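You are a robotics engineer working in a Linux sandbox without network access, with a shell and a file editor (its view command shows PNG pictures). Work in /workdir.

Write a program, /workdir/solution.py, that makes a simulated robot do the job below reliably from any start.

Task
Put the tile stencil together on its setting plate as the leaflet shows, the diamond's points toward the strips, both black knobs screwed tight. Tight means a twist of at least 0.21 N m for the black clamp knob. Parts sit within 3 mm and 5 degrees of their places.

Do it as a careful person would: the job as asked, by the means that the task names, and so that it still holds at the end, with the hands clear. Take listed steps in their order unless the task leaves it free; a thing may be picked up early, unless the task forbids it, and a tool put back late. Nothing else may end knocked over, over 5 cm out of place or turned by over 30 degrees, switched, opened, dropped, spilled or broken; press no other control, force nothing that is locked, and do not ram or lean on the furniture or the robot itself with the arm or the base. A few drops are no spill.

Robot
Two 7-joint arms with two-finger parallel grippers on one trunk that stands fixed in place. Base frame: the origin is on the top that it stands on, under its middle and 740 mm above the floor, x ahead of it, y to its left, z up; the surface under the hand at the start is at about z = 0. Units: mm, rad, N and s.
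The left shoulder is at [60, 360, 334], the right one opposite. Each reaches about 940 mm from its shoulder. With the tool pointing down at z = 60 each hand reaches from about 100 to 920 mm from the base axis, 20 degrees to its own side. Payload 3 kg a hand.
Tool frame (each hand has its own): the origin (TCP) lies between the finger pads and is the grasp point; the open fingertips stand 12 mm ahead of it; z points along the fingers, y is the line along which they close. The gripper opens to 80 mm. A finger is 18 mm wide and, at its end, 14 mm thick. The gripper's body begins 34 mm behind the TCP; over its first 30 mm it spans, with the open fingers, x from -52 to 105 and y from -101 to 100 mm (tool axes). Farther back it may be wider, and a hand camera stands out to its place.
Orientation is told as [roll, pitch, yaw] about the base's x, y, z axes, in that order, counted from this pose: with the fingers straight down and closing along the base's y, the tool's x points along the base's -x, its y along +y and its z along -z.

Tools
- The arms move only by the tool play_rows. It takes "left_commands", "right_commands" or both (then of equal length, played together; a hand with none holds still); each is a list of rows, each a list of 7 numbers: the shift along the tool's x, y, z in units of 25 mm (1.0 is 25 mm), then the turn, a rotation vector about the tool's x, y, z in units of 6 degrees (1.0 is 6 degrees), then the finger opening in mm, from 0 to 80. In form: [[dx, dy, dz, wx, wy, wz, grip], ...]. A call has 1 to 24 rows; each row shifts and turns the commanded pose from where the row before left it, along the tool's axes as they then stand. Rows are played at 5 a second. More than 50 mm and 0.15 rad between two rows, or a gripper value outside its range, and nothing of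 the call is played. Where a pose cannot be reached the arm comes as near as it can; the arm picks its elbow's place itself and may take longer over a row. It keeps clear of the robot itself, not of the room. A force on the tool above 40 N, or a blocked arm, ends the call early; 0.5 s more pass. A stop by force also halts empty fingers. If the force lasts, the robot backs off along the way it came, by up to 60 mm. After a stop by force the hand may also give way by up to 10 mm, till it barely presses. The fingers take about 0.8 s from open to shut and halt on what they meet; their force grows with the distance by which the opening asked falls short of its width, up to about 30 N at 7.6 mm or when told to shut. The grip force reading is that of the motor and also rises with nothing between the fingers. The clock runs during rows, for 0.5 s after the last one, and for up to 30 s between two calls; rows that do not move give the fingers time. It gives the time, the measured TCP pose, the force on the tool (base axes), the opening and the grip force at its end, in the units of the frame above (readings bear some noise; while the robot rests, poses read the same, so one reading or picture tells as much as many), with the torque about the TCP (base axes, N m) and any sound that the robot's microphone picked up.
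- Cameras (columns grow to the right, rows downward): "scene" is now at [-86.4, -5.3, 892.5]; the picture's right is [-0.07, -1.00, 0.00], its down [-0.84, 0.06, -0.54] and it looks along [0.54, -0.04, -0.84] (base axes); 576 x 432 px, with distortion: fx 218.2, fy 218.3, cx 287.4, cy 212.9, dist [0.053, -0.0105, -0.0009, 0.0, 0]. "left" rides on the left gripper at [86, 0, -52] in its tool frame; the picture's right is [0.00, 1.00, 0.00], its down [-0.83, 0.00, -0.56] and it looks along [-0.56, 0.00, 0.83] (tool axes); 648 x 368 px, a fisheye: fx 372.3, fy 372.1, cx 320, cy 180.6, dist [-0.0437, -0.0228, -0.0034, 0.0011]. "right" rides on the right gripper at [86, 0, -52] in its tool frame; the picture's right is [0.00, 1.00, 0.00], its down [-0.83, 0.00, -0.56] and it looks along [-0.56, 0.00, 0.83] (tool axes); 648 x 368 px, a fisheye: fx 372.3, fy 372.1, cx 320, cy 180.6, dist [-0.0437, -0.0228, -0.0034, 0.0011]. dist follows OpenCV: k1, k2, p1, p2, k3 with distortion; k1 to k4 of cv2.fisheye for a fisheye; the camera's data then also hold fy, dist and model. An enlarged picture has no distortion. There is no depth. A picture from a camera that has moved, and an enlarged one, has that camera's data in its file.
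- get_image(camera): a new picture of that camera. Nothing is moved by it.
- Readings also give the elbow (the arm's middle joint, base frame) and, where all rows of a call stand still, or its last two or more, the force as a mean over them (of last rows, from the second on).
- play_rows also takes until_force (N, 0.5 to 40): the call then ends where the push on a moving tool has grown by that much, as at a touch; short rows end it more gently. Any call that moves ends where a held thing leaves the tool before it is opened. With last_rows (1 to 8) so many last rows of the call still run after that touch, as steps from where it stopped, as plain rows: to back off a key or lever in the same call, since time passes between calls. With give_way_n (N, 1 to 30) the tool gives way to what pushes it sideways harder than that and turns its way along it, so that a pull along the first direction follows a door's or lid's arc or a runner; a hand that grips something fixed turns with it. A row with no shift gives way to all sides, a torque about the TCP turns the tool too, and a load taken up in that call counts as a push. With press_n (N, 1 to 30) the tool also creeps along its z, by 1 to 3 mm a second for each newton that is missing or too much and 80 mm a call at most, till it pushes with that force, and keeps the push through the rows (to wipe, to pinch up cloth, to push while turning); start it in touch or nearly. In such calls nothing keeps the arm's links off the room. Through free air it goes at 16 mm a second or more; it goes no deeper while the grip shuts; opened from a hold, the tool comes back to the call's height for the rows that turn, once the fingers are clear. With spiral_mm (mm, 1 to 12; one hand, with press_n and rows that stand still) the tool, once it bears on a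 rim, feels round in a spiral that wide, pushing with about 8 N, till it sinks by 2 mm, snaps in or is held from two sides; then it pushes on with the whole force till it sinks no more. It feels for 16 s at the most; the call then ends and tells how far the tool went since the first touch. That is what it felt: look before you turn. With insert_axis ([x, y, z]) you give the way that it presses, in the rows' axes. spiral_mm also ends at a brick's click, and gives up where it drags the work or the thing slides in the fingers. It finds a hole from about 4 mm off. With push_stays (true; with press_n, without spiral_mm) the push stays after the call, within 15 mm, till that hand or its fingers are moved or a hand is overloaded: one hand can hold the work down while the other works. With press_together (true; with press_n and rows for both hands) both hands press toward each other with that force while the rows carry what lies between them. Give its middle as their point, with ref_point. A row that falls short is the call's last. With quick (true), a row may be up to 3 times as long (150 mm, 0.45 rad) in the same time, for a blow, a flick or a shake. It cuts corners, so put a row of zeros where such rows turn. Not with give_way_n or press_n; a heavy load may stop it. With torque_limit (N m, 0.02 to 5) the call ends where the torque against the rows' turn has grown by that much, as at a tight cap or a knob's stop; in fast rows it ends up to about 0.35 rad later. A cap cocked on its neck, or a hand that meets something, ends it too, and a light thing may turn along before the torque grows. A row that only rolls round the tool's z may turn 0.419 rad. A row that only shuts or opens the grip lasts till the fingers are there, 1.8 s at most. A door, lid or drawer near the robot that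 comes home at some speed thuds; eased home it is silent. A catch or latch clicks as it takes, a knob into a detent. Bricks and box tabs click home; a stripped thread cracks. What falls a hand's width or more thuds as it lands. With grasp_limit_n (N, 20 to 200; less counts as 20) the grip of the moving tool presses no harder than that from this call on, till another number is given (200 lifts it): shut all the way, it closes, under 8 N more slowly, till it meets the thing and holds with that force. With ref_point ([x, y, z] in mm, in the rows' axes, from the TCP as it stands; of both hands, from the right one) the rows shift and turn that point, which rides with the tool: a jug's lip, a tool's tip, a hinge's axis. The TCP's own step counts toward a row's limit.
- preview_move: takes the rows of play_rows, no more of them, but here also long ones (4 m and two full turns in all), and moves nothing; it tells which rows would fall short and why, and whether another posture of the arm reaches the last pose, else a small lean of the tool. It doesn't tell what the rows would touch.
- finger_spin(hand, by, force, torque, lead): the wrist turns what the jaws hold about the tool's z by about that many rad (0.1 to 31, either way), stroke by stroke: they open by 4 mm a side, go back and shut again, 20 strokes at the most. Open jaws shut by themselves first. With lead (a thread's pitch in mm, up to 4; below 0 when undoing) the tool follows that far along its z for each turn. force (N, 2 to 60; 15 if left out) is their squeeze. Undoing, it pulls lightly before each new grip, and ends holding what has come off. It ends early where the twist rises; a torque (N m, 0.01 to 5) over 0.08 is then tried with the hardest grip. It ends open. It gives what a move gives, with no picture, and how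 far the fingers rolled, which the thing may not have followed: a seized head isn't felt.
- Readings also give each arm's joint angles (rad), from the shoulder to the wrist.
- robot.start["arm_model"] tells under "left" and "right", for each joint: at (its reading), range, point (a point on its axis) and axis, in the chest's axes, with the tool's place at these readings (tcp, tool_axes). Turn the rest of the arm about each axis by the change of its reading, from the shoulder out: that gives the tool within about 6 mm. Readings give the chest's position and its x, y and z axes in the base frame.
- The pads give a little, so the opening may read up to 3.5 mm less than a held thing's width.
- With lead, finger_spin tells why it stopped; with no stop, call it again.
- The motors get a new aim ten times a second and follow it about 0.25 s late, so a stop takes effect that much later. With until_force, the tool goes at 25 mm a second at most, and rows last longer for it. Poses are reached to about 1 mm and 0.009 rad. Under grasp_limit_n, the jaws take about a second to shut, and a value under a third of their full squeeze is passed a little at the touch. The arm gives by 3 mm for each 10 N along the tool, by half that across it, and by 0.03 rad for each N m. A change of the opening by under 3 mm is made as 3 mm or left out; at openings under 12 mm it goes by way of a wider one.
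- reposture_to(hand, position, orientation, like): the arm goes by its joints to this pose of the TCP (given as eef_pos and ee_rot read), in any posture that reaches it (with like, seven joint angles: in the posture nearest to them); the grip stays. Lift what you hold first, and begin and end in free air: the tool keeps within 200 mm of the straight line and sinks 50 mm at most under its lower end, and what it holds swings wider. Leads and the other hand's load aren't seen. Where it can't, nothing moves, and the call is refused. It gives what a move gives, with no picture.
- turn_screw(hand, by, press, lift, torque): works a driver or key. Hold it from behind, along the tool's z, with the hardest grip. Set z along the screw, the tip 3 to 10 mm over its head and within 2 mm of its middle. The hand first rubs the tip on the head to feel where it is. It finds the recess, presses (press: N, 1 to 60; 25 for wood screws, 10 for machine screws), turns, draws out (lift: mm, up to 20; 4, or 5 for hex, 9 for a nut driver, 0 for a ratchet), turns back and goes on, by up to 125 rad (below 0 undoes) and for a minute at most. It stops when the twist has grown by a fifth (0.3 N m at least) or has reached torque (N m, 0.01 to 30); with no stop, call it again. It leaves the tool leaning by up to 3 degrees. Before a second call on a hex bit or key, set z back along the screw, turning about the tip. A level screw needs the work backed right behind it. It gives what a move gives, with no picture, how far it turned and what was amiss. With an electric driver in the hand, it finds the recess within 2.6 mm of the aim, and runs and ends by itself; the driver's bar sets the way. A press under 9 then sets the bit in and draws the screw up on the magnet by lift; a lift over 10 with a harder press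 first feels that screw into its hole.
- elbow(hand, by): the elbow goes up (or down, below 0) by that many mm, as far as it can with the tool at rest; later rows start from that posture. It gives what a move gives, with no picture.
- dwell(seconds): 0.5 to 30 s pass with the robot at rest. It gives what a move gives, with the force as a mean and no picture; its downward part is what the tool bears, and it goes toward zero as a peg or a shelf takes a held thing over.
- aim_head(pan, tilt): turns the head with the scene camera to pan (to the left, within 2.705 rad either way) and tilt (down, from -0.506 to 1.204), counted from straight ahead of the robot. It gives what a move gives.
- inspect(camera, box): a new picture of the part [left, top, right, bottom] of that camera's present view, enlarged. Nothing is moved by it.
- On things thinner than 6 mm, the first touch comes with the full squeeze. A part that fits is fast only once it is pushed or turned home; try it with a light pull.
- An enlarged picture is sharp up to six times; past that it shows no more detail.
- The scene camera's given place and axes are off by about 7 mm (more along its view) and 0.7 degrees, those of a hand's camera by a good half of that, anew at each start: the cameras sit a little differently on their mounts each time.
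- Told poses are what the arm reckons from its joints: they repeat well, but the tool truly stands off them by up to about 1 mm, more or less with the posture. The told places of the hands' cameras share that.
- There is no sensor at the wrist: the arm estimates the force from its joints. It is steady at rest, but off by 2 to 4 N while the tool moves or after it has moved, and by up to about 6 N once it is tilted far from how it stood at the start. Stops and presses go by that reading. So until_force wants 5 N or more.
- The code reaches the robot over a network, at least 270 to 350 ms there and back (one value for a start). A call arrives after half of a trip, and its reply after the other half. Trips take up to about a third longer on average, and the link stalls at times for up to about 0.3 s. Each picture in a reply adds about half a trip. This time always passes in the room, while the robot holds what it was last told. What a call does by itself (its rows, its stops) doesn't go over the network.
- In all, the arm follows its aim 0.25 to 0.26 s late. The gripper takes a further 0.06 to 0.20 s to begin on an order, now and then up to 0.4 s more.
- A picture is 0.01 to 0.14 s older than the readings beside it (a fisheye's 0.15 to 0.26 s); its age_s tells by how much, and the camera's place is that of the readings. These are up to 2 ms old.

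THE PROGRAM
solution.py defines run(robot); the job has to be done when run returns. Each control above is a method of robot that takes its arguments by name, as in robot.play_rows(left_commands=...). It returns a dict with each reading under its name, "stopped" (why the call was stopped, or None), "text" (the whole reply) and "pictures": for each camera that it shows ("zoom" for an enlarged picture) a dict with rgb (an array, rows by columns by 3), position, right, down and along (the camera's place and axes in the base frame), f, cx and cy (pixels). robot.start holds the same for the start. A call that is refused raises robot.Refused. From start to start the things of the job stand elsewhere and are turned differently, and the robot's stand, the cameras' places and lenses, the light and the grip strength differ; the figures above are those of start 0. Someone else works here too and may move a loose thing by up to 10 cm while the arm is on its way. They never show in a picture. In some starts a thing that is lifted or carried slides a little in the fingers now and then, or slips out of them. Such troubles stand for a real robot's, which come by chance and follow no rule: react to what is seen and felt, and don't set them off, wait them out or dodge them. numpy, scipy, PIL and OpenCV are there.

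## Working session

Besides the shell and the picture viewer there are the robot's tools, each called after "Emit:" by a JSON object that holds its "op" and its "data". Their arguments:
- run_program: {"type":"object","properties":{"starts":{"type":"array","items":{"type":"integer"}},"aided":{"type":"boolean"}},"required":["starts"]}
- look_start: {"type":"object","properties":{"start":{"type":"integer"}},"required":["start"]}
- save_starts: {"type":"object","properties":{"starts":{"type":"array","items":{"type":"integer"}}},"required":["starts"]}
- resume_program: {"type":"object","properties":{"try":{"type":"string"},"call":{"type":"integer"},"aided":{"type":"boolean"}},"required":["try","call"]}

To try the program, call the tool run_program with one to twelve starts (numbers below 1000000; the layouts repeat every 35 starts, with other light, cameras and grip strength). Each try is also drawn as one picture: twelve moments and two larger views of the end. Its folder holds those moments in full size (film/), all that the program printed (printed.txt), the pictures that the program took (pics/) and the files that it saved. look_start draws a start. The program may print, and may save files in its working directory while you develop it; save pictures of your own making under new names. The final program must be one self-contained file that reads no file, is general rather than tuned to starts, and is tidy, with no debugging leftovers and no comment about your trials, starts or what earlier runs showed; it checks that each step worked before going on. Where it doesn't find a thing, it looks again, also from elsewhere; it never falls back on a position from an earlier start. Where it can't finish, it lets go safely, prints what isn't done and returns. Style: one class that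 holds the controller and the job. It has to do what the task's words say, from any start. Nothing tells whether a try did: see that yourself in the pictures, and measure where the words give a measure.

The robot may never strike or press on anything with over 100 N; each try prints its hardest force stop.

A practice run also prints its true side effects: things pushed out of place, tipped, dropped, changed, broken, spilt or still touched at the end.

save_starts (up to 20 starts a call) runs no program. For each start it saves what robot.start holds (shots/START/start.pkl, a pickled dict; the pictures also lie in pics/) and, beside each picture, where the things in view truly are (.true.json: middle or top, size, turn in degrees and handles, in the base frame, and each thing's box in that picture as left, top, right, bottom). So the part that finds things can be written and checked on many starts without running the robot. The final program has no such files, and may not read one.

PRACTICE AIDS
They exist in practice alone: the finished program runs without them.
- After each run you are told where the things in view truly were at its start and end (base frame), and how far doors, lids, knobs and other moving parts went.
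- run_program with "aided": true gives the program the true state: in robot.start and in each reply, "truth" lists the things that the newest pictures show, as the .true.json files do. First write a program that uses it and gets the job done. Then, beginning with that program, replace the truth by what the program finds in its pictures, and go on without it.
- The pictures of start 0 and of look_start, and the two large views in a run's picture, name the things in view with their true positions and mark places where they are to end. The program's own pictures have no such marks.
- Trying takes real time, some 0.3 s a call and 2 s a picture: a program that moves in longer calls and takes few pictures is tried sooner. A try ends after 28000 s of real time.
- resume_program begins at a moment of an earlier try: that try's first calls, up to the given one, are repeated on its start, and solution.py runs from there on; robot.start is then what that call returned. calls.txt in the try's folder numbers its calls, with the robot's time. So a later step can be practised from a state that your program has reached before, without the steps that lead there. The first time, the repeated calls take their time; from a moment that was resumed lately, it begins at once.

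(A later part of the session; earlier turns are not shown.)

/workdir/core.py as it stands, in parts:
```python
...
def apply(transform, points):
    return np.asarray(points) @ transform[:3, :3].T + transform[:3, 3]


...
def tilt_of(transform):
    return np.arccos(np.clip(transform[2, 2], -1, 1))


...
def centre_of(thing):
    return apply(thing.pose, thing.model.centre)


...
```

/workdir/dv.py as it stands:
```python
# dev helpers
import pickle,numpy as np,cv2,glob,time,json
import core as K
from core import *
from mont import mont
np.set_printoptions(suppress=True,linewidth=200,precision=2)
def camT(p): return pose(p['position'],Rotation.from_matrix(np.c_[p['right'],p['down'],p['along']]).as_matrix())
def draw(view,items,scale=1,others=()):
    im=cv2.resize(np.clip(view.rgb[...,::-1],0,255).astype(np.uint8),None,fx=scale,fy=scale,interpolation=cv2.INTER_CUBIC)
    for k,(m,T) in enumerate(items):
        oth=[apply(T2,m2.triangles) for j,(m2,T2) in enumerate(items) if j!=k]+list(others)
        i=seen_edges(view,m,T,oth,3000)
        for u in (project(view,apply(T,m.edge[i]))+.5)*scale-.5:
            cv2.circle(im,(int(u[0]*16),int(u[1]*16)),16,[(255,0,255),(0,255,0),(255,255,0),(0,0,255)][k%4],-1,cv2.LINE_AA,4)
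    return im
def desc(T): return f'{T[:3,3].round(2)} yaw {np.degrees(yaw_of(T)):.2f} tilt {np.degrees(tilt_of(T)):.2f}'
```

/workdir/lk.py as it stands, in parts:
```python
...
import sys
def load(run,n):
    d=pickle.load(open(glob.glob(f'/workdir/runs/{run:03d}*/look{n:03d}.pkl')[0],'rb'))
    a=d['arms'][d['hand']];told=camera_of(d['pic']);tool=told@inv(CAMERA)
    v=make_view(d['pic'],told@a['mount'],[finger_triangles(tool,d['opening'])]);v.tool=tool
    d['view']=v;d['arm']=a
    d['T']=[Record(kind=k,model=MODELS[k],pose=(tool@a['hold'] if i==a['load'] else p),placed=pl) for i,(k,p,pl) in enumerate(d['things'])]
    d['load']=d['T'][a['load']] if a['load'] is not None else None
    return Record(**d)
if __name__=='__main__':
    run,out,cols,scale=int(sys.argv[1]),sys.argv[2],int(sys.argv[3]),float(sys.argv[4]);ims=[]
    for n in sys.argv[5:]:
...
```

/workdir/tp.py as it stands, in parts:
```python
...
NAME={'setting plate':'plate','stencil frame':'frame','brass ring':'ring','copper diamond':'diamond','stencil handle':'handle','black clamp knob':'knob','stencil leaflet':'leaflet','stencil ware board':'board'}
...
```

Emit:
{"op": "run_program", "data": {"starts": [3,17,24,13,9,0], "aided": true}}

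```text
start 3: the program ran to its end; ended at 1113 s after 449 calls; force stops 0; side effects: none; picture: runs/013_start3/film.png
truly, at the start (base frame, mm): setting plate middle [353.0, 100.0, 19.0], turned -90.0 degrees; stencil frame middle [386.0, -319.0, 31.0], turned 97.0 degrees; brass strip middle [248.0, 365.0, 23.0], turned -90.0 degrees; copper strip middle [303.0, 365.0, 23.0], turned -90.0 degrees; brass strip middle [413.0, 365.0, 23.0], turned -90.0 degrees; copper strip middle [358.0, 365.0, 23.0], turned -90.0 degrees; brass ring middle [271.0, -49.0, 23.0], turned -146.0 degrees; brass ring middle [303.0, -142.0, 23.0], turned -90.0 degrees; brass ring middle [196.0, -41.0, 23.0], turned 173.0 degrees; brass ring middle [217.0, -149.0, 23.0], turned -47.0 degrees; copper diamond middle [249.0, -243.0, 23.0], turned 122.0 degrees; stencil handle middle [513.0, 441.0, 37.0], turned -92.0 degrees; black clamp knob middle [141.0, -239.0, 10.0], turned 94.0 degrees; black clamp knob middle [212.0, -304.0, 22.0], turned -123.0 degrees; stencil leaflet middle [643.0, 115.0, 133.0], turned -89.0 degrees; stencil ware board middle [353.0, 100.0, 10.0], turned -90.0 degrees
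truly, at the end (base frame, mm): setting plate middle [352.0, 100.0, 19.0], turned -90.0 degrees; stencil frame middle [353.0, 100.0, 37.0], turned 90.0 degrees; brass strip middle [329.0, 101.0, 29.0], turned -90.0 degrees; copper strip middle [352.0, 76.0, 29.0], turned 180.0 degrees; brass strip middle [377.0, 100.0, 29.0], turned -90.0 degrees; copper strip middle [353.0, 124.0, 29.0], turned 0.0 degrees; brass ring middle [400.0, 52.0, 29.0], turned 87.0 degrees; brass ring middle [401.0, 149.0, 29.0], turned -89.0 degrees; brass ring middle [304.0, 52.0, 29.0], turned -178.0 degrees; brass ring middle [305.0, 149.0, 29.0], turned -84.0 degrees; copper diamond middle [353.0, 101.0, 29.0], turned 135.0 degrees; stencil handle middle [352.0, 101.0, 65.0], turned -90.0 degrees; black clamp knob middle [353.0, 188.0, 53.0], turned 133.0 degrees; black clamp knob middle [353.0, 12.0, 53.0], turned 2.0 degrees
the brass strip is not seen in the fingers
the fingers missed the ring

start 17: the program ran to its end; ended at 636 s after 318 calls; force stops 1, the hardest at 40 N; side effects: none; picture: runs/013_start17/film.png
truly, at the start (base frame, mm): setting plate middle [354.0, 122.0, 19.0], turned 180.0 degrees; stencil frame middle [428.0, -215.0, 31.0], turned -90.0 degrees; brass strip middle [248.0, 315.0, 23.0], turned -90.0 degrees; copper strip middle [303.0, 315.0, 23.0], turned -90.0 degrees; brass strip middle [413.0, 315.0, 23.0], turned -90.0 degrees; copper strip middle [358.0, 315.0, 23.0], turned -90.0 degrees; brass ring middle [154.0, -146.0, 11.0], turned -75.0 degrees; brass ring middle [303.0, -192.0, 23.0], turned -90.0 degrees; brass ring middle [231.0, -120.0, 23.0], turned -90.0 degrees; brass ring middle [231.0, -192.0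, 23.0], turned -90.0 degrees; copper diamond middle [174.0, -333.0, 17.0], turned 94.0 degrees; stencil handle middle [485.0, 340.0, 37.0], turned 103.0 degrees; black clamp knob middle [143.0, -254.0, 10.0], turned -169.0 degrees; black clamp knob middle [244.0, -248.0, 22.0], turned -165.0 degrees; stencil leaflet middle [635.0, 50.0, 133.0], turned -90.0 degrees; stencil ware board middle [353.0, 50.0, 10.0], turned -90.0 degrees
truly, at the end (base frame, mm): setting plate middle [354.0, 122.0, 19.0], turned 180.0 degrees; stencil frame middle [354.0, 122.0, 37.0], turned -91.0 degrees; brass strip middle [378.0, 122.0, 29.0], turned -91.0 degrees; copper strip middle [354.0, 99.0, 29.0], turned 179.0 degrees; brass strip middle [330.0, 122.0, 29.0], turned -91.0 degrees; copper strip middle [354.0, 146.0, 29.0], turned 180.0 degrees; brass ring middle [402.0, 74.0, 29.0], turned 97.0 degrees; brass ring middle [307.0, 171.0, 29.0], turned -112.0 degrees; brass ring middle [403.0, 170.0, 29.0], turned -139.0 degrees; brass ring middle [305.0, 75.0, 29.0], turned -127.0 degrees; copper diamond middle [174.0, -333.0, 17.0], turned 94.0 degrees; stencil handle middle [485.0, 340.0, 37.0], turned 103.0 degrees; black clamp knob middle [143.0, -254.0, 10.0], turned -169.0 degrees; black clamp knob middle [244.0, -248.0, 22.0], turned -165.0 degrees
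no way to take a diamond
no way to take a diamond
no way to take a diamond
no way to take a diamond
no way to take a diamond
no way to take a diamond
no way to take a diamond
no way to take a diamond

start 24: the program ran to its end; ended at 637 s after 338 calls; force stops 0; side effects: sn cross is still touched; picture: runs/013_start24/film.png
truly, at the start (base frame, mm): setting plate middle [383.0, 128.0, 19.0], turned -2.0 degrees; stencil frame middle [459.0, -180.0, 31.0], turned 179.0 degrees; brass strip middle [248.0, 415.0, 23.0], turned -90.0 degrees; copper strip middle [303.0, 415.0, 23.0], turned -90.0 degrees; brass strip middle [413.0, 415.0, 23.0], turned -90.0 degrees; copper strip middle [358.0, 415.0, 23.0], turned -90.0 degrees; brass ring middle [303.0, -20.0, 23.0], turned -90.0 degrees; brass ring middle [135.0, -80.0, 11.0], turned -125.0 degrees; brass ring middle [208.0, -16.0, 23.0], turned 165.0 degrees; brass ring middle [298.0, -101.0, 23.0], turned 141.0 degrees; copper diamond middle [137.0, -185.0, 11.0], turned -62.0 degrees; stencil handle middle [478.0, 415.0, 37.0], turned -90.0 degrees; black clamp knob middle [168.0, -236.0, 13.0], turned -99.0 degrees; black clamp knob middle [310.0, -258.0, 22.0], turned 102.0 degrees; stencil leaflet middle [637.0, 166.0, 133.0], turned -90.0 degrees; stencil ware board middle [353.0, 150.0, 10.0], turned -90.0 degrees
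truly, at the end (base frame, mm): setting plate middle [383.0, 128.0, 19.0], turned -2.0 degrees; stencil frame middle [383.0, 127.0, 37.0], turned -92.0 degrees; brass strip middle [407.0, 126.0, 29.0], turned 88.0 degrees; copper strip middle [304.0, 435.0, 87.0], turned -84.0 degrees; brass strip middle [386.0, 385.0, 23.0], turned 0.0 degrees; copper strip middle [383.0, 152.0, 29.0], turned 178.0 degrees; brass ring middle [303.0, -20.0, 23.0], turned -90.0 degrees; brass ring middle [135.0, -80.0, 11.0], turned -125.0 degrees; brass ring middle [208.0, -16.0, 23.0], turned 165.0 degrees; brass ring middle [298.0, -101.0, 23.0], turned 141.0 degrees; copper diamond middle [137.0, -185.0, 11.0], turned -62.0 degrees; stencil handle middle [478.0, 415.0, 37.0], turned -90.0 degrees; black clamp knob middle [168.0, -236.0, 13.0], turned -99.0 degrees; black clamp knob middle [310.0, -258.0, 22.0], turned 102.0 degrees; stencil ware board middle [353.0, 150.0, 10.0], turned -90.0 degrees; stencil leaflet middle [637.0, 166.0, 133.0], turned -90.0 degrees
the copper strip would not go in
the copper strip would not go in
the copper strip would not go in
the fingers missed the copper strip
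no way to put the copper strip down
try: r=f(self,*a,**k)
           ~^^^^^^^^^^^^^
  File "/workdir/core.py", line 1333, in free_hands
    self.put_down(hand)
    ~~~~~~~~~~~~~^^^^^^
  File "/workdir/hooks.py", line 30, in g
    try: r=f(self,*a,**k)
           ~^^^^^^^^^^^^^
  File "/workdir/core.py", line 1251, in put_down
    raise Setback(f'no way to put the {thing.kind} down')
core.Setback: no way to put the copper strip down

start 13: the program ran to its end; ended at 225 s after 118 calls; force stops 0; side effects: none; picture: runs/013_start13/film.png
truly, at the start (base frame, mm): setting plate middle [399.0, 46.0, 19.0], turned -4.0 degrees; stencil frame middle [428.0, -215.0, 31.0], turned -90.0 degrees; brass strip middle [248.0, 315.0, 23.0], turned -90.0 degrees; copper strip middle [303.0, 315.0, 23.0], turned -90.0 degrees; brass strip middle [413.0, 315.0, 23.0], turned -90.0 degrees; copper strip middle [358.0, 315.0, 23.0], turned -90.0 degrees; brass ring middle [154.0, -156.0, 11.0], turned -142.0 degrees; brass ring middle [303.0, -192.0, 23.0], turned -90.0 degrees; brass ring middle [298.0, -121.0, 23.0], turned 48.0 degrees; brass ring middle [245.0, -217.0, 23.0], turned -92.0 degrees; copper diamond middle [307.0, -276.0, 23.0], turned -22.0 degrees; stencil handle middle [544.0, 347.0, 35.0], turned 10.0 degrees; black clamp knob middle [207.0, -308.0, 22.0], turned -104.0 degrees; black clamp knob middle [207.0, -381.0, 11.0], turned 138.0 degrees; stencil leaflet middle [635.0, 50.0, 133.0], turned -90.0 degrees; stencil ware board middle [353.0, 50.0, 10.0], turned -90.0 degrees
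truly, at the end (base frame, mm): setting plate middle [399.0, 46.0, 19.0], turned -4.0 degrees; stencil frame middle [399.0, 46.0, 37.0], turned -4.0 degrees; brass strip middle [248.0, 315.0, 23.0], turned -90.0 degrees; copper strip middle [303.0, 315.0, 23.0], turned -90.0 degrees; brass strip middle [401.0, 69.0, 29.0], turned 176.0 degrees; copper strip middle [358.0, 315.0, 23.0], turned -90.0 degrees; brass ring middle [154.0, -156.0, 11.0], turned -142.0 degrees; brass ring middle [303.0, -192.0, 23.0], turned -90.0 degrees; brass ring middle [298.0, -121.0, 23.0], turned 48.0 degrees; brass ring middle [245.0, -217.0, 23.0], turned -92.0 degrees; copper diamond middle [307.0, -276.0, 23.0], turned -22.0 degrees; stencil handle middle [544.0, 347.0, 35.0], turned 10.0 degrees; black clamp knob middle [207.0, -308.0, 22.0], turned -104.0 degrees; black clamp knob middle [207.0, -381.0, 11.0], turned 138.0 degrees; stencil ware board middle [353.0, 50.0, 10.0], turned -90.0 degrees; stencil leaflet middle [635.0, 50.0, 133.0], turned -90.0 degrees
no way to take a brass strip
no way to take a brass strip
no way to take a brass strip
no way to take a brass strip
no way to take a brass strip
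no way to take a brass strip
no way to take a brass strip
no way to take a brass strip

start 9: the program ran to its end; ended at 996 s after 468 calls; force stops 0; side effects: none; picture: runs/013_start9/film.png
truly, at the start (base frame, mm): setting plate middle [406.0, 183.0, 19.0], turned 97.0 degrees; stencil frame middle [464.0, -194.0, 31.0], turned 98.0 degrees; brass strip middle [248.0, 415.0, 23.0], turned -90.0 degrees; copper strip middle [303.0, 415.0, 23.0], turned -90.0 degrees; brass strip middle [413.0, 415.0, 23.0], turned -90.0 degrees; copper strip middle [358.0, 415.0, 23.0], turned -90.0 degrees; brass ring middle [282.0, 22.0, 23.0], turned -72.0 degrees; brass ring middle [150.0, -112.0, 11.0], turned 108.0 degrees; brass ring middle [138.0, 16.0, 11.0], turned 89.0 degrees; brass ring middle [283.0, -86.0, 23.0], turned -26.0 degrees; copper diamond middle [309.0, -231.0, 23.0], turned 27.0 degrees; stencil handle middle [531.0, 465.0, 35.0], turned -56.0 degrees; black clamp knob middle [160.0, -174.0, 10.0], turned -56.0 degrees; black clamp knob middle [162.0, -273.0, 10.0], turned 28.0 degrees; stencil leaflet middle [640.0, 145.0, 133.0], turned -90.0 degrees; stencil ware board middle [353.0, 150.0, 10.0], turned -90.0 degrees
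truly, at the end (base frame, mm): setting plate middle [406.0, 183.0, 19.0], turned 97.0 degrees; stencil frame middle [406.0, 184.0, 37.0], turned 97.0 degrees; brass strip middle [248.0, 415.0, 23.0], turned -90.0 degrees; copper strip middle [303.0, 415.0, 23.0], turned -90.0 degrees; brass strip middle [430.0, 187.0, 29.0], turned 97.0 degrees; copper strip middle [358.0, 415.0, 23.0], turned -90.0 degrees; brass ring middle [282.0, 22.0, 23.0], turned -72.0 degrees; brass ring middle [150.0, -112.0, 11.0], turned 108.0 degrees; brass ring middle [138.0, 16.0, 11.0], turned 89.0 degrees; brass ring middle [283.0, -86.0, 23.0], turned -26.0 degrees; copper diamond middle [309.0, -231.0, 23.0], turned 27.0 degrees; stencil handle middle [531.0, 465.0, 35.0], turned -56.0 degrees; black clamp knob middle [160.0, -174.0, 10.0], turned -56.0 degrees; black clamp knob middle [162.0, -273.0, 10.0], turned 28.0 degrees
found no steady grasp of the brass strip
found no steady grasp of the brass strip
found no steady grasp of the brass strip
found no steady grasp of the brass strip
found no steady grasp of the brass strip
no way to take a brass strip
no way to take a brass strip
no way to take a brass strip

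start 0: the program ran to its end; ended at 930 s after 405 calls; force stops 0; side effects: none; picture: runs/013_start0/film.png
truly, at the start (base frame, mm): setting plate middle [385.0, 156.0, 19.0], turned -10.0 degrees; stencil frame middle [460.0, -216.0, 30.0], turned -12.0 degrees; brass strip middle [248.0, 415.0, 23.0], turned -90.0 degrees; copper strip middle [303.0, 415.0, 23.0], turned -90.0 degrees; brass strip middle [413.0, 415.0, 23.0], turned -90.0 degrees; copper strip middle [358.0, 415.0, 23.0], turned -90.0 degrees; brass ring middle [239.0, -85.0, 23.0], turned -23.0 degrees; brass ring middle [303.0, -92.0, 23.0], turned -90.0 degrees; brass ring middle [249.0, -20.0, 23.0], turned -94.0 degrees; brass ring middle [159.0, -33.0, 11.0], turned 54.0 degrees; copper diamond middle [165.0, -142.0, 17.0], turned 44.0 degrees; stencil handle middle [559.0, 431.0, 33.0], turned 18.0 degrees; black clamp knob middle [184.0, -279.0, 11.0], turned -112.0 degrees; black clamp knob middle [242.0, -170.0, 22.0], turned -172.0 degrees; stencil leaflet middle [639.0, 156.0, 133.0], turned -92.0 degrees; stencil ware board middle [353.0, 150.0, 10.0], turned -90.0 degrees
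truly, at the end (base frame, mm): setting plate middle [385.0, 156.0, 19.0], turned -10.0 degrees; stencil frame middle [385.0, 156.0, 37.0], turned 79.0 degrees; brass strip middle [409.0, 152.0, 29.0], turned 79.0 degrees; copper strip middle [381.0, 132.0, 29.0], turned 170.0 degrees; brass strip middle [362.0, 160.0, 29.0], turned -100.0 degrees; copper strip middle [390.0, 180.0, 29.0], turned -10.0 degrees; brass ring middle [442.0, 195.0, 29.0], turned 27.0 degrees; brass ring middle [346.0, 212.0, 29.0], turned 116.0 degrees; brass ring middle [330.0, 117.0, 29.0], turned -92.0 degrees; brass ring middle [425.0, 100.0, 29.0], turned -116.0 degrees; copper diamond middle [386.0, 156.0, 29.0], turned -55.0 degrees; stencil handle middle [385.0, 156.0, 65.0], turned -101.0 degrees; black clamp knob middle [369.0, 70.0, 53.0], turned 14.0 degrees; black clamp knob middle [442.0, 269.0, 22.0], turned 37.0 degrees
the fingers missed the brass strip
```

```bash
cd /workdir; grep -h -A1 "finger_spin" runs/013_start3/log.txt runs/013_start0/log.txt | cut -c1-420; echo; grep -h check_seated runs/013_start*/log.txt | sed 's/.*check_seated //; s/(.*None//' | tr '\n' ';' ; tail -qn1 runs/013_start*/log.txt
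```

```text
 665.0     # 380 finger_spin None |  [('fingers rolled', 20.595), ('strokes', 7)]
 728.2     # 381 finger_spin None |  [('fingers rolled', 15.708), ('strokes', 6)]
 788.1     # 382 finger_spin the twist at the wrist rose to the torque asked for |  [('fingers rolled', 1.763), ('strokes', 3)]
 814.2    set_grip left 39.50 -> 39.60  
--
 948.8     # 441 finger_spin None |  [('fingers rolled', 20.42), ('strokes', 7)]
1013.3     # 442 finger_spin None |  [('fingers rolled', 15.708), ('strokes', 6)]
1073.9     # 443 finger_spin the twist at the wrist rose to the torque asked for |  [('fingers rolled', 2.164), ('strokes', 3)]
1100.0    set_grip left 39.50 -> 39.30  
--
 664.6     # 354 finger_spin the grip shut on nothing |  [('fingers rolled', 3.665), ('strokes', 2)]
 688.7    set_grip left 39.50 -> 39.90  
--
 760.8     # 396 finger_spin None |  [('fingers rolled', 20.595), ('strokes', 7)]
 825.4     # 397 finger_spin None |  [('fingers rolled', 15.708), ('strokes', 6)]
 887.3     # 398 finger_spin the twist at the wrist rose to the torque asked for |  [('fingers rolled', 2.426), ('strokes', 3)]
 914.9    set_grip left 39.50 -> 41.20  

frame [0.68 0.68 0.46 0.22 0.5 ] ;brass strip [0.61 0.61 0.44 0.36 0.32] ;brass strip [0.68 0.69 0.31 0.38 0.11] ;copper strip [0.64 0.64 0.25 1.12 2.3 ] ;copper strip [0.79 0.8  0.58 0.29 0.66] ;ring [0.8  0.83 0.28 0.42 0.88] ;ring [0.77 0.8  0.4  0.69 0.72] ;ring [0.78 0.82 0.69 0.21 1.  ] ;ring [0.78 0.81 0.67 0.35 0.96] ;diamond [0.74 0.76 0.1  0.46 0.95] ;handle [0.7  0.7  0.11 0.8  0.55] ;knob [0.05 0.06 0.72 0.36 8.88] ;knob [0.73 0.74 0.28 0.15 0.32] ;frame [0.71 0.7  0.32 0.27 0.32] ;brass strip [0.6  0.61 1.24 0.76 2.92] ;frame [0.73 0.74 0.07 0.43 0.44] ;brass strip [0.43 0.43 0.13 0.17 0.2 ] ;brass strip [0.5  0.5  0.79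 0.32 0.95] ;copper strip [0.58 0.58 0.16 0.55 0.32] ;copper strip [0.53 0.59 0.78 0.45 1.26] ;ring [0.75 0.8  0.43 0.12 0.89] ;ring [0.75 0.86 0.47 0.24 1.42] ;ring [0.76 0.8  0.23 0.12 1.39] ;ring [0.79 0.88 0.27 0.17 0.91] ;frame [0.68 0.68 0.57 0.27 0.27] ;brass strip [0.63 0.68 2.71 0.36 6.2 ] ;brass strip [0.73 0.74 0.11 0.31 1.29] ;copper strip [0.41 0.42 0.47 1.4  4.76] ;frame [0.76 0.76 0.54 0.43 0.55] ;brass strip [0.49 0.49 0.22 0.35 0.42] ;brass strip [0.48 0.46 0.34 0.47 0.41] ;copper strip [0.53 0.55 0.33 0.15 0.46] ;copper strip [0.61 0.63 0.13 0.47 0.17] ;ring [0.82 0.85 0.14 0.09 1.15] ;ring [0.83 0.86 0.1  0.43 1.03] ;ring [0.83 0.85 0.28 0.52 0.8 ] ;ring [0.85 0.87 0.66 0.43 0.91] ;diamond [0.72 0.79 0.61 0.39 1.32] ;handle [0.58 0.59 0.34 0.39 0.56] ;knob [0.81 0.82 0.21 0.5  0.49] ;knob [0.76 0.78 0.3  0.09 0.54] ;frame [0.75 0.75 0.61 0.31 0.77] ;brass strip [0.53 0.53 0.87 0.09 0.88] ; 929.8 cpu 104.166791508
 224.5 cpu 44.082033603000006
 635.8 cpu 90.85670637199999
 636.2 cpu 69.777442746
1113.0 cpu 128.425428648
 982.9 cpu 113.783636642
```

```bash
cd /workdir; sed -i "s|glob.glob(f'/workdir/runs/{run:03d}\*/look{n:03d}.pkl')|glob.glob(f'/workdir/runs/{RUN(run)}/look{n:03d}.pkl')|; s|^def load(run,n):|def RUN(r):\n    a,b=str(r).split(':');return f'{int(a):03d}_start{b}'\ndef load(run,n):|; s|int(sys.argv\[1\]),sys.argv\[2\]|sys.argv[1],sys.argv[2]|" lk.py; cat > th.py <<'E'
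# changes of the true centre of the load in the tool frame (slides), and moved things
from lk import *
from tp import NAME
for run in sys.argv[1:]:
  last=None;out=[];prev={}
  for f in sorted(glob.glob(f'runs/{RUN(run)}/look*.pkl')):
    n=int(f[-7:-4]);d=load(run,n)
    if d.load is None: last=None;continue
    if not d.truth: continue
    c=centre_of(d.load);tr=[t for t in d.truth if NAME.get(t['name'],t['name'])==d.load.kind]
    if not tr: continue
    t=min(tr,key=lambda t:norm(t['centre']-c));true=apply(inv(d.view.tool),t['centre']);est=apply(d.arm['hold'],d.load.model.centre)
    dt=t['tilt']-np.degrees(tilt_of(d.load.pose))
    if norm(true-est)>1.9 or abs(dt)>2: out.append(f"{n} {d.load.kind[:6]} {(true-est).round(1)} dt{dt:.0f}"+('' if last is None else f' chg{norm(true-last):.1f}'))
    last=true
  print(run,'; '.join(out))
E
python3 th.py 13:3 13:17 13:24 13:13 13:9 13:0
```

```text
13:3 14 frame [-0.9 -1.2  1.7] dt-0 chg0.5; 16 frame [-1.4 -0.7  1.3] dt-0 chg0.5; 25 brass  [4.6 2.  3. ] dt6 chg5.1; 101 knob [-2.4  0.2  1.1] dt-0 chg1.3; 102 knob [-1.8 -0.3  0.5] dt-0 chg0.8
13:17 13 frame [-1.9 -0.9  2.1] dt1; 16 frame [-1.6 -0.5  1. ] dt-0 chg0.3; 21 brass  [-1.9 -0.2  0.1] dt-0 chg0.7; 37 copper [-0.2  1.6  1.2] dt1 chg0.6; 51 ring [-2.6  0.1  0.6] dt-3
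13:24 21 brass  [ 2.7 -0.3  0. ] dt-0; 22 brass  [2.3 0.2 0.3] dt-0 chg0.9; 23 brass  [2.8 0.6 0.7] dt2 chg0.6; 27 brass  [-2.5  0.6 -1.3] dt-0; 42 copper [-1.1 -1.6 -0.4] dt1 chg0.2; 50 copper [-1.6 -1.1 -0.4] dt9 chg1.2; 51 copper [-0.9 -1.  -0.2] dt9 chg0.7; 52 copper [-0.9 -1.8 -0. ] dt9 chg0.8; 53 copper [-2.5 -1.6 -0.9] dt11 chg1.7; 54 copper [-2.4 -2.1 -1. ] dt12 chg0.2; 55 copper [-2.4 -1.6 -0.2] dt12 chg1.0; 60 copper [-2.8 -2.1 -0.5] dt16 chg2.8; 61 copper [-2.2 -0.9 -0.6] dt16 chg1.0; 62 copper [-1.8 -1.4 -0.4] dt17 chg0.6; 63 copper [-2.9 -1.8 -0. ] dt17 chg1.2; 64 copper [-2.3 -1.5 -0.4] dt16 chg0.7; 65 copper [-2.  -1.3 -0.8] dt17 chg0.5; 66 copper [-2.3 -1.4 -0.7] dt16 chg0.3; 67 copper [-2.6 -0.7 -0.9] dt16 chg0.8; 68 copper [-2.3 -1.3 -0.8] dt16 chg0.7; 71 copper [ 0.6 -0.4  2.1] dt-0; 72 copper [-1.1 -1.7  2. ] dt-0 chg2.4; 73 copper [-1.  -2.3  1.9] dt-0 chg0.5; 77 copper [-2.3  0.2 11.2] dt-3
13:13 17 frame [ 0.2 -0.2  2.1] dt1 chg1.5
13:9 18 brass  [-2.  -0.1 -1. ] dt-1; 19 brass  [ 0.5  1.3 -1.1] dt3 chg2.5; 20 brass  [ 1.1  1.  -1.4] dt-0 chg0.4
13:0 45 copper [-0.2  0.  -0.9] dt3 chg0.1; 46 copper [ 0.1 -0.  -0.7] dt3 chg0.4; 77 handle [ 0.7  1.  -1.5] dt0; 87 knob [-2.   0.5  1.5] dt1 chg0.7; 95 knob [-1.5  0.2  1.4] dt1 chg0.3
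```

```bash
cd /workdir; cat > lg.sh <<'E'
#!/bin/bash
# lg.sh run:start t0 t1 [exclude-regex]
r=$(printf "%03d_start%s" ${1%:*} ${1#*:})
awk -v a=$2 -v b=$3 '$1+0>=a && $1+0<=b' /workdir/runs/$r/log.txt | grep -Ev "${4:-zzzz}" | sed -E 's/ +/ /g; s/ -> None//; s/\[[0-9]+\.\.[^]]*\]//; s/\[\([^]]*\)\]//; s/brass strip/B/g; s/copper strip/C/g; s/measure_hold (left|right)/mh/; s/measure_base [a-z]*\([^)]*\)/mb/; s/(look (left|right) -> view[0-9]+ call [0-9]+).*q/\1 q/' | cut -c1-${W:-170}
E
chmod +x lg.sh; ./lg.sh 13:24 150 420 "measure_base| look |set_grip|install" | head -90
```

```text
 153.9 reposture right [-2.3 -0.2 0. 1. 0. 1.8 0. ] -> True 
 159.0 reposture left [ 0.2 -0.45 0. 2.4 0. 1.19 0.2 ] -> True 
 164.9 travel left (356.1,445.1,151.0 y91.1 t178.4)  -> True 
 164.9 observe B(411.0,415.0,13.8 y-88.9 t1.6) view20 25 -> True B(413.3,413.6,12.2 y-90.2 t0.2) n11 met 0.64 col 0.98 sh 0.98 [1.1s]
 164.9 observe handle(476.9,416.2,11.8 y90.1 t0.1) view20 15 -> True handle(478.4,413.7,12.2 y89.7 t0.3) n11 met 0.72 col 0.92 sh 0.91 [1.4s]
 164.9 = approach -> plan[left B(413.3,413.6,12.2 y-90.2 t0.2) tool(413.4,413.7,33.7 y89.8 t179.8) grasp(0.0,0.0,21.5 y180.0 t180.0)] [3.2s]
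 164.9 take plan[left B(413.3,413.6,12.2 y-90.2 t0.2) tool(413.4,413.7,33.7 y89.8 t179.8) grasp(0.0,0.0,21.5 y180.0 t180.0)]
 173.8 feel left (413.4,413.7,33.7 y89.8 t179.8) -> 0.00 at(413.4,413.7,33.7 y89.8 t179.8) F[-1.2, 0.4, 1.1] 
 177.9 mh view21 hold(-0.0,0.3,21.5 y-179.9 t179.8) world(413.6,412.2,61.1 y-90.4 t0.3) n1 met 0.69 col 1.00 sh 0.58 
 177.9 insert left 
 182.7 travel left (358.7,129.6,81.9 y88.4 t179.8)  -> True 
 182.7 mh view22 hold(-0.1,-0.5,21.5 y-179.9 t178.1) world(359.1,129.7,61.4 y-91.6 t1.9) n1 met 0.68 col 0.89 sh 0.59 
 185.2 mh view23 hold(-0.1,-0.6,21.5 y-179.9 t177.9) world(359.2,128.2,43.7 y-92.1 t0.3) n1 met 0.73 col 0.93 sh 0.59 
 185.2 # 93 play_rows stopped in row 7 (left hand): the force on the tool changed by as much as was asked; the commanded pose now li | 
 188.6 feel left (359.1,128.6,40.5 y88.2 t177.9) -> 3.05 at(359.6,128.6,43.5 y88.3 t178.0) F[-1.3, 0.7, 1.0] 
 188.6 = insert -> (0.0,24.0,0.0 y180.0 t0.0) 
 196.7 travel left (301.5,164.8,156.2 y88.3 t178.0) -> True 
 196.7 check_seated B(359.8,128.5,22.0 y-91.8 t0.2) (0.0,24.0,0.0 y180.0 t0.0) view24 [0.63 0.68 2.71 0.36 6.2 ] 
 196.7 approach B 
 205.5 travel left (190.6,506.1,115.8 y90.3 t150.8)  -> True 
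 205.5 observe B(246.5,415.0,12.9 y-89.6 t0.8) view25 25 -> True B(248.1,414.6,12.2 y-90.2 t0.1) n11 met 0.69 col 0.98 sh 0.93 
 217.6 reposture left [-2.3 -0.2 0. 1. 0. 1.8 0. ] -> True 
 222.5 reposture right [ 0.2 -0.45 0. 2.4 0. 1.19 0.2 ] -> True 
 222.5 # 107 preview right hand would fall short: row 21, 22, 23 (row 21: the arm would meet the other arm; short by 53.0 mm and 0.0 rad; no clear posture reaches the las
 222.5 travel right (303.0,379.6,148.3 y-90.2 t179.9)  -> False 
 222.5 travel right (193.0,380.0,148.3 y-90.2 t179.9)  -> False 
 222.5 # 108 preview left hand would fall short: row 1, 2, 3, 4 (row 1: joint 2, 7 at its end (1 is at the shoulder); short by 169.0 mm and 0.454 rad; another posture of 
 222.5 # 109 preview right hand would fall short: row 21, 22, 23 (row 21: the arm would meet the robot's body; short by 24.0 mm and 0.0 rad; no clear posture reaches the 
 222.5 travel right (302.9,348.5,135.0 y-90.2 t165.1)  -> False 
 222.5 travel right (192.9,348.8,135.0 y-90.2 t165.1)  -> False 
 222.5 # 110 preview right hand would fall short: row 21, 22, 23 (row 21: the arm would meet the robot's body; short by 18.0 mm and 0.0 rad; no clear posture reaches the 
 222.5 travel right (303.0,379.6,148.3 y-90.2 t179.9)  -> False 
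 222.5 travel right (193.0,380.0,148.3 y-90.2 t179.9)  -> False 
 222.5 travel right (193.2,450.0,148.2 y89.8 t179.9)  -> False 
 222.5 travel right (303.2,449.6,148.1 y89.8 t179.9)  -> False 
 230.7 reposture right [-2.3 -0.2 0. 1. 0. 1.8 0. ] -> True 
 235.7 reposture left [ 0.2 -0.45 0. 2.4 0. 1.19 0.2 ] -> True 
 240.9 travel left (303.2,446.8,148.9 y-90.2 t149.9)  -> True 
 240.9 observe B(248.1,414.6,12.2 y-90.2 t0.1) view26 25 -> True B(248.2,414.4,12.2 y-90.1 t0.3) n11 met 0.74 col 0.82 sh 0.95 
 251.9 reposture left [-2.3 -0.2 0. 1. 0. 1.8 0. ] -> True 
 257.1 reposture right [ 0.2 -0.45 0. 2.4 0. 1.19 0.2 ] -> True 
 257.1 # 120 preview right hand would fall short: row 21, 22, 23 (row 21: the arm would meet the other arm; short by 64.0 mm and 0.0 rad; no clear posture reaches the las
 257.1 travel right (302.5,379.7,148.6 y-90.1 t179.7)  -> False 
 257.1 travel right (192.5,379.8,148.1 y-90.1 t179.7)  -> False 
 257.1 = approach -> plan[left B(248.2,414.4,12.2 y-90.1 t0.3) tool(248.1,468.2,37.1 y-90.2 t149.8) grasp(-53.8,0.0,25.0 y-0.0 t150.0)] [3.9s]
 257.1 take plan[left B(248.2,414.4,12.2 y-90.1 t0.3) tool(248.1,468.2,37.1 y-90.2 t149.8) grasp(-53.8,0.0,25.0 y-0.0 t150.0)]
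 276.3 feel left (248.1,468.2,37.1 y-90.2 t149.8) -> 0.00 at(248.1,468.2,37.1 y-90.2 t149.8) F[-1.6, 2.4, 0.6] 
 280.7 mh view27 hold(34.0,0.0,48.5 y0.1 t150.0) world(246.6,430.2,55.1 y-90.2 t0.8) n1 met 0.65 col 1.00 sh 0.65 
 280.7 insert left 
 287.5 reposture right [-2.3 -0.2 0. 1. 0. 1.8 0. ] -> True 
 291.8 reposture left [ 0.2 -0.45 0. 2.4 0. 1.19 0.2 ] -> True 
 296.4 travel left (405.3,72.8,86.2 y88.4 t150.0)  -> True 
 296.4 mh view28 hold(34.1,0.1,48.5 y0.0 t150.0) world(407.0,127.1,60.4 y88.1 t0.4) n1 met 0.61 col 0.94 sh 0.65 
 298.8 mh view29 hold(34.1,0.2,48.5 y0.0 t150.0) world(407.1,125.8,42.7 y88.1 t0.5) n1 met 0.60 col 0.93 sh 0.65 
 298.8 # 137 play_rows stopped in row 7 (left hand): the force on the tool changed by as much as was asked; the commanded pose now li | 
 302.0 feel left (405.2,72.1,43.6 y88.2 t150.1) -> 5.25 at(405.7,74.2,48.4 y88.2 t149.8) F[-2.6, 0.5, -0.2] 
 302.0 = insert -> (0.0,-24.0,0.0 y0.0 t0.0) 
 309.1 travel left (351.4,97.1,160.2 y88.2 t149.8) -> True 
 309.1 check_seated B(407.7,128.0,23.6 y88.1 t0.2) (0.0,-24.0,0.0 y0.0 t0.0) view30 [0.73 0.74 0.11 0.31 1.29] 
 309.1 approach C 
 309.1 # 144 preview left hand would fall short: row 12, 13, 14, 15 (row 12: the arm would meet the robot's body; short by 68.0 mm and 0.0 rad; another posture of the arm
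 309.1 travel left (301.5,414.8,153.4 y90.5 t164.3)  -> False 
 314.4 travel left (411.5,415.7,153.6 y90.5 t164.3)  -> True 
 314.4 observe C(356.8,415.6,12.7 y-89.5 t0.8) view31 25 -> True C(351.5,409.7,10.1 y-90.6 t15.1) n11 met 0.91 col 0.87 sh 0.96 
 314.4 observe handle(478.4,413.7,12.2 y89.7 t0.3) view31 15 -> True handle(478.6,412.7,11.9 y89.9 t0.1) n11 met 0.58 col 0.93 sh 0.89 [1.3s]
 319.8 travel left (334.0,441.6,156.4 y89.4 t164.9)  -> True 
 319.8 observe C(351.5,409.7,10.1 y-90.6 t15.1) view32 25 -> True C(359.5,413.5,12.2 y-90.1 t2.5) n8 met 0.86 col 0.99 sh 0.92 
 319.8 observe handle(478.6,412.7,11.9 y89.9 t0.1) view32 15 -> True handle(479.0,413.4,12.3 y89.7 t0.3) n11 met 0.72 col 0.92 sh 0.93 [1.2s]
 319.8 # 151 preview left hand would fall short: row 6, 7, 8, 9 (row 6: the arm would meet the robot's body; short by 97.0 mm and 0.0 rad; another posture of the arm reac
 319.8 travel left (298.3,414.8,150.4 y90.6 t164.7)  -> False 
 325.5 travel left (408.2,414.6,155.3 y90.6 t164.7)  -> True 
 325.5 observe C(359.5,413.5,12.2 y-90.1 t2.5) view33 25 -> True C(352.0,394.8,9.4 y88.3 t14.8) n11 met 0.83 col 0.96 sh 0.90 
 325.5 observe handle(479.0,413.4,12.3 y89.7 t0.3) view33 15 -> True handle(478.4,413.1,12.0 y89.9 t0.1) n11 met 0.57 col 0.93 sh 0.89 [1.3s]
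 332.6 travel left (328.7,446.9,147.9 y91.8 t164.1)  -> True 
 332.6 observe C(352.0,394.8,9.4 y88.3 t14.8) view34 25 -> True C(361.3,413.9,12.7 y89.8 t7.2) n11 met 0.83 col 1.00 sh 0.87 
 332.6 observe handle(478.4,413.1,12.0 y89.9 t0.1) view34 15 -> True handle(479.3,413.5,12.1 y89.7 t0.4) n11 met 0.71 col 0.91 sh 0.88 [1.2s]
 332.6 = approach -> plan[left C(361.3,413.9,12.7 y89.8 t7.2) tool(358.6,416.0,33.7 y87.9 t163.0) grasp(1.9,-0.0,21.2 y-0.0 t165.0)] [10.4s]
 332.6 take plan[left C(361.3,413.9,12.7 y89.8 t7.2) tool(358.6,416.0,33.7 y87.9 t163.0) grasp(1.9,-0.0,21.2 y-0.0 t165.0)]
 341.1 feel left (358.6,416.0,33.7 y87.9 t163.0) -> 0.00 at(358.6,416.0,33.7 y87.9 t163.0) F[-0.8, 0.5, -0.8] 
 345.2 mh view35 hold(3.7,0.0,21.0 y0.2 t165.0) world(357.3,423.0,60.4 y89.5 t6.8) n1 met 0.64 col 0.71 sh 0.60 
 345.2 insert left 
 352.0 travel left (385.9,149.9,82.0 y-2.0 t164.9)  -> True 
 352.0 mh view36 hold(3.7,0.1,21.0 y0.2 t165.0) world(383.8,150.0,60.6 y-1.7 t0.8) n1 met 0.68 col 0.67 sh 0.60 
 354.5 mh view37 hold(3.7,0.1,20.9 y0.2 t165.0) world(384.9,150.0,43.6 y-2.3 t0.4) n1 met 0.69 col 0.66 sh 0.60 
 357.0 mh view38 hold(3.7,0.2,20.9 y0.2 t165.0) world(385.0,150.7,43.4 y-2.2 t0.2) n1 met 0.71 col 0.67 sh 0.60 
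 357.0 # 173 play_rows stopped in row 6 (left hand): the force on the tool changed by as much as was asked; the commanded pose now li | 
 359.7 feel left (386.8,150.5,39.9 y-1.8 t164.9) -> 13.93 at(387.1,151.3,53.8 y-2.0 t164.5) F[-1.2, 1.8, -0.7] 
 361.5 mh view39 hold(4.0,0.2,20.9 y0.2 t165.0) world(385.6,149.9,42.5 y-1.6 t0.5) n1 met 0.77 col 0.69 sh 0.60 
 364.1 mh view40 hold(4.0,0.2,20.8 y0.2 t164.9) world(385.2,150.0,43.1 y-2.1 t0.3) n1 met 0.77 col 0.71 sh 0.60 
 366.6 mh view41 hold(4.0,0.2,20.8 y0.2 t164.9) world(384.8,150.4,43.5 y-1.8 t0.0) n1 met 0.78 col 0.71 sh 0.60 
```

```bash
cd /workdir; ./lg.sh 13:0 585 765 "set_grip|install|approach|observe|measure_base" | head -42; ./lg.sh 13:3 590 820 "set_grip|install|approach|observe|measure_base" | head -16
```

```text
 586.7 look left -> view75 call 309 q[ 0.68 0. -0.12 2.76 0.08 0.4 -2.05] F[0.5, 0.2, -1.8] 
 586.7 check_seated diamond(385.4,156.2,30.8 y-145.0 t0.1) (0.0,0.0,0.0 y135.0 t0.0) view75 [0.74 0.76 0.1 0.46 0.95] 
 592.9 travel left (564.7,432.0,120.6 y109.3 t176.7)  -> True 
 592.9 look left -> view76 call 312 q[ 0.24 0.29 -0.37 2.32 0.19 0.62 -1.51] F[-0.8, -0.3, 1.5] 
 592.9 take plan[left handle(556.4,430.1,7.5 y18.1 t4.9) tool(559.6,430.3,45.4 y108.0 t175.1) grasp(0.0,0.0,38.0 y90.0 t180.0)]
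 600.6 feel left (559.6,430.3,45.4 y108.0 t175.1) -> 0.00 at(559.6,430.3,45.4 y108.0 t175.1) F[1.3, 0.9, 2.5] 
 605.2 look left -> view77 call 318 q[ 0.21 0.35 -0.33 2.31 0.2 0.59 -1.53] F[0.5, 0.5, -0.8] 
 605.2 mh view77 hold(1.3,-0.1,35.7 y90.2 t179.7) world(558.8,431.1,57.9 y18.1 t5.0) n1 met 0.72 col 0.98 sh 0.86 
 605.2 insert left 
 613.7 travel left (384.2,156.7,112.4 y-9.8 t179.6)  -> True 
 613.7 look left -> view78 call 322 q[ 0.75 -0. -0.19 2.78 0.01 0.37 -2.77] F[0.1, -0.2, 0.7] 
 613.7 mh view78 hold(1.4,-0.1,35.7 y90.1 t179.8) world(384.7,157.3,77.3 y-99.8 t0.3) n1 met 0.69 col 0.98 sh 0.86 
 616.1 look left -> view79 call 324 q[ 0.75 0.07 -0.18 2.77 0.05 0.31 -2.8 ] F[1.5, -0.3, 1.3] 
 616.1 mh view79 hold(1.3,-0.0,35.7 y90.1 t179.7) world(385.3,156.3,59.3 y-100.1 t0.1) n1 met 0.76 col 0.98 sh 0.86 
 618.8 feel left (384.1,156.4,76.6 y-9.9 t179.7) -> 0.00 at(384.1,156.4,76.6 y-9.9 t179.7) F[-0.9, -0.7, 1.4] 
 618.8 = insert -> (0.0,0.0,22.0 y180.0 t0.0) 
 624.0 look left -> view80 call 329 q[ 0.73 -0.08 -0.18 2.78 -0.02 0.45 -2.74] F[-1.2, -0.6, 1.5] 
 624.0 check_seated handle(385.2,156.2,41.0 y-100.0 t0.1) (0.0,0.0,22.0 y180.0 t0.0) view80 [0.7 0.7 0.11 0.8 0.55] 
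 629.4 travel left (241.9,-170.2,106.6 y3.3 t179.8)  -> True 
 629.4 look left -> view81 call 332 q[ 1.18 0.39 0.06 2.18 -0.04 0.57 -1.81] F[-0.6, -0.4, 1.4] 
 629.4 take plan[left knob(241.3,-169.9,12.0 y147.1 t0.2) tool(241.4,-169.9,31.5 y-2.9 t179.8) grasp(0.0,0.0,19.5 y-150.0 t180.0)]
 635.4 feel left (241.4,-169.9,31.5 y-2.9 t179.8) -> 0.00 at(241.4,-169.9,31.5 y-2.9 t179.8) F[0.6, -1.5, 2.8] 
 639.8 look left -> view82 call 338 q[ 1.16 0.45 0.07 2.17 -0.06 0.52 -1.91] F[-0.9, -1.0, 1.5] 
 639.8 mh view82 hold(1.0,0.1,18.5 y-151.1 t179.3) world(242.3,-169.8,61.8 y148.4 t0.4) n1 met 0.66 col 0.97 sh 0.54 
 639.8 insert left 
 650.8 travel left (401.4,242.8,95.4 y-176.1 t179.3)  -> True 
 650.8 look left -> view83 call 343 q[ 0.84 0.02 -0.5 2.85 0.04 0.26 0.36] F[1.2, -0.6, 0.7] 
 650.8 mh view83 hold(1.2,0.1,18.3 y-152.2 t179.2) world(401.4,242.4,76.1 y-24.2 t0.2) n1 met 0.62 col 0.97 sh 0.54 
 653.2 look left -> view84 call 345 q[ 0.83 0.1 -0.45 2.84 0.17 0.2 0.27] F[0.0, -0.3, 2.1] 
 653.2 mh view84 hold(1.2,-0.0,18.4 y-153.6 t179.1) world(399.8,243.3,59.2 y-23.5 t0.1) n1 met 0.57 col 0.98 sh 0.53 
 655.7 look left -> view85 call 347 q[ 0.83 0.09 -0.45 2.85 0.16 0.2 0.24] F[1.8, 0.5, 1.7] 
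 655.7 mh view85 hold(1.2,0.0,18.3 y-155.0 t179.2) world(399.5,242.8,59.5 y-23.5 t0.3) n1 met 0.57 col 0.97 sh 0.54 
 658.2 look left -> view86 call 349 q[ 0.83 0.1 -0.45 2.85 0.13 0.2 0.24] F[0.6, 0.0, 3.1] 
 658.2 mh view86 hold(1.5,-0.1,18.0 y-156.9 t179.3) world(399.2,242.9,59.4 y-23.3 t0.6) n1 met 0.59 col 0.98 sh 0.54 
 660.7 look left -> view87 call 351 q[ 0.82 0.1 -0.45 2.84 0.14 0.21 0.21] F[1.0, 1.6, 2.4] 
 660.7 mh view87 hold(1.5,0.0,18.2 y-158.2 t178.9) world(400.1,242.6,58.8 y-23.5 t0.5) n1 met 0.58 col 0.98 sh 0.55 
 663.2 # 353 play_rows stopped in row 3 (left hand): the force on the tool changed by as much as was asked; the commanded pose now li | 
 664.6 feel left (401.2,242.7,62.7 y176.8 t178.8) -> 12.16 at(401.8,242.4,74.8 y176.8 t178.9) F[-1.6, 0.7, 4.2] 
 664.6 = insert -> (88.0,0.0,26.0 y-105.0 t0.0) [1.1s]
 664.6 screw left
 664.6 # 354 finger_spin the grip shut on nothing | 
 692.0 look left -> view88 call 358 q[ 0.54 -0.13 -0.23 2.86 -0.1 0.39 -0.19] F[1.8, 1.3, 0.5] 
 591.5 look left -> view77 call 337 q[ 0.46 0.02 0.25 2.75 0. 0.39 -1.65] F[-0.5, 0.5, 1.0] 
 591.5 check_seated diamond(353.7,100.5,30.3 y44.5 t0.2) (0.0,0.0,0.0 y135.0 t0.0) view77 [0.72 0.79 0.61 0.39 1.32] 
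 597.9 travel left (513.6,441.1,125.0 y177.9 t179.6)  -> True 
 597.9 look left -> view78 call 340 q[ 0.09 0.15 -0.25 2.52 0.08 0.49 -0.27] F[-0.4, -1.8, 0.9] 
 597.9 take plan[left handle(511.4,441.5,11.9 y-92.4 t0.3) tool(511.2,441.5,49.9 y177.6 t179.7) grasp(0.0,0.0,38.0 y-90.0 t180.0)]
 604.7 feel left (511.2,441.5,49.9 y177.6 t179.7) -> 0.00 at(511.2,441.5,49.9 y177.6 t179.7) F[-0.2, 0.6, 1.7] 
 609.1 look left -> view79 call 346 q[ 0.12 0.21 -0.28 2.54 0.15 0.4 -0.33] F[0.3, 0.6, -1.4] 
 609.1 mh view79 hold(0.5,0.1,37.2 y-90.0 t179.9) world(511.0,441.8,61.5 y-92.3 t0.2) n1 met 0.65 col 0.95 sh 0.94 
 609.1 insert left 
 613.9 travel left (353.9,100.4,114.1 y179.4 t179.8)  -> True 
 613.9 look left -> view80 call 349 q[0.66 0.01 0.07 2.76 0.01 0.37 0.69] F[0.2, 0.9, -1.4] 
 613.9 mh view80 hold(0.4,0.1,37.2 y-89.9 t179.6) world(352.7,100.8,76.9 y-91.0 t0.3) n1 met 0.64 col 0.86 sh 0.94 
 616.5 look left -> view81 call 351 q[0.66 0.07 0.07 2.75 0. 0.31 0.71] F[-0.2, 0.9, -1.0] 
 616.5 mh view81 hold(0.5,0.1,37.2 y-90.0 t179.8) world(351.6,100.5,59.5 y-90.5 t0.2) n1 met 0.63 col 0.87 sh 0.94 
 619.1 look left -> view82 call 353 q[ 0.66 0.07 0.07 2.75 -0. 0.33 0.71] F[0.0, 0.6, -0.9] 
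 619.1 mh view82 hold(0.4,0.1,37.2 y-90.0 t179.7) world(352.3,100.2,59.3 y-90.5 t0.4) n1 met 0.63 col 0.87 sh 0.94 
```

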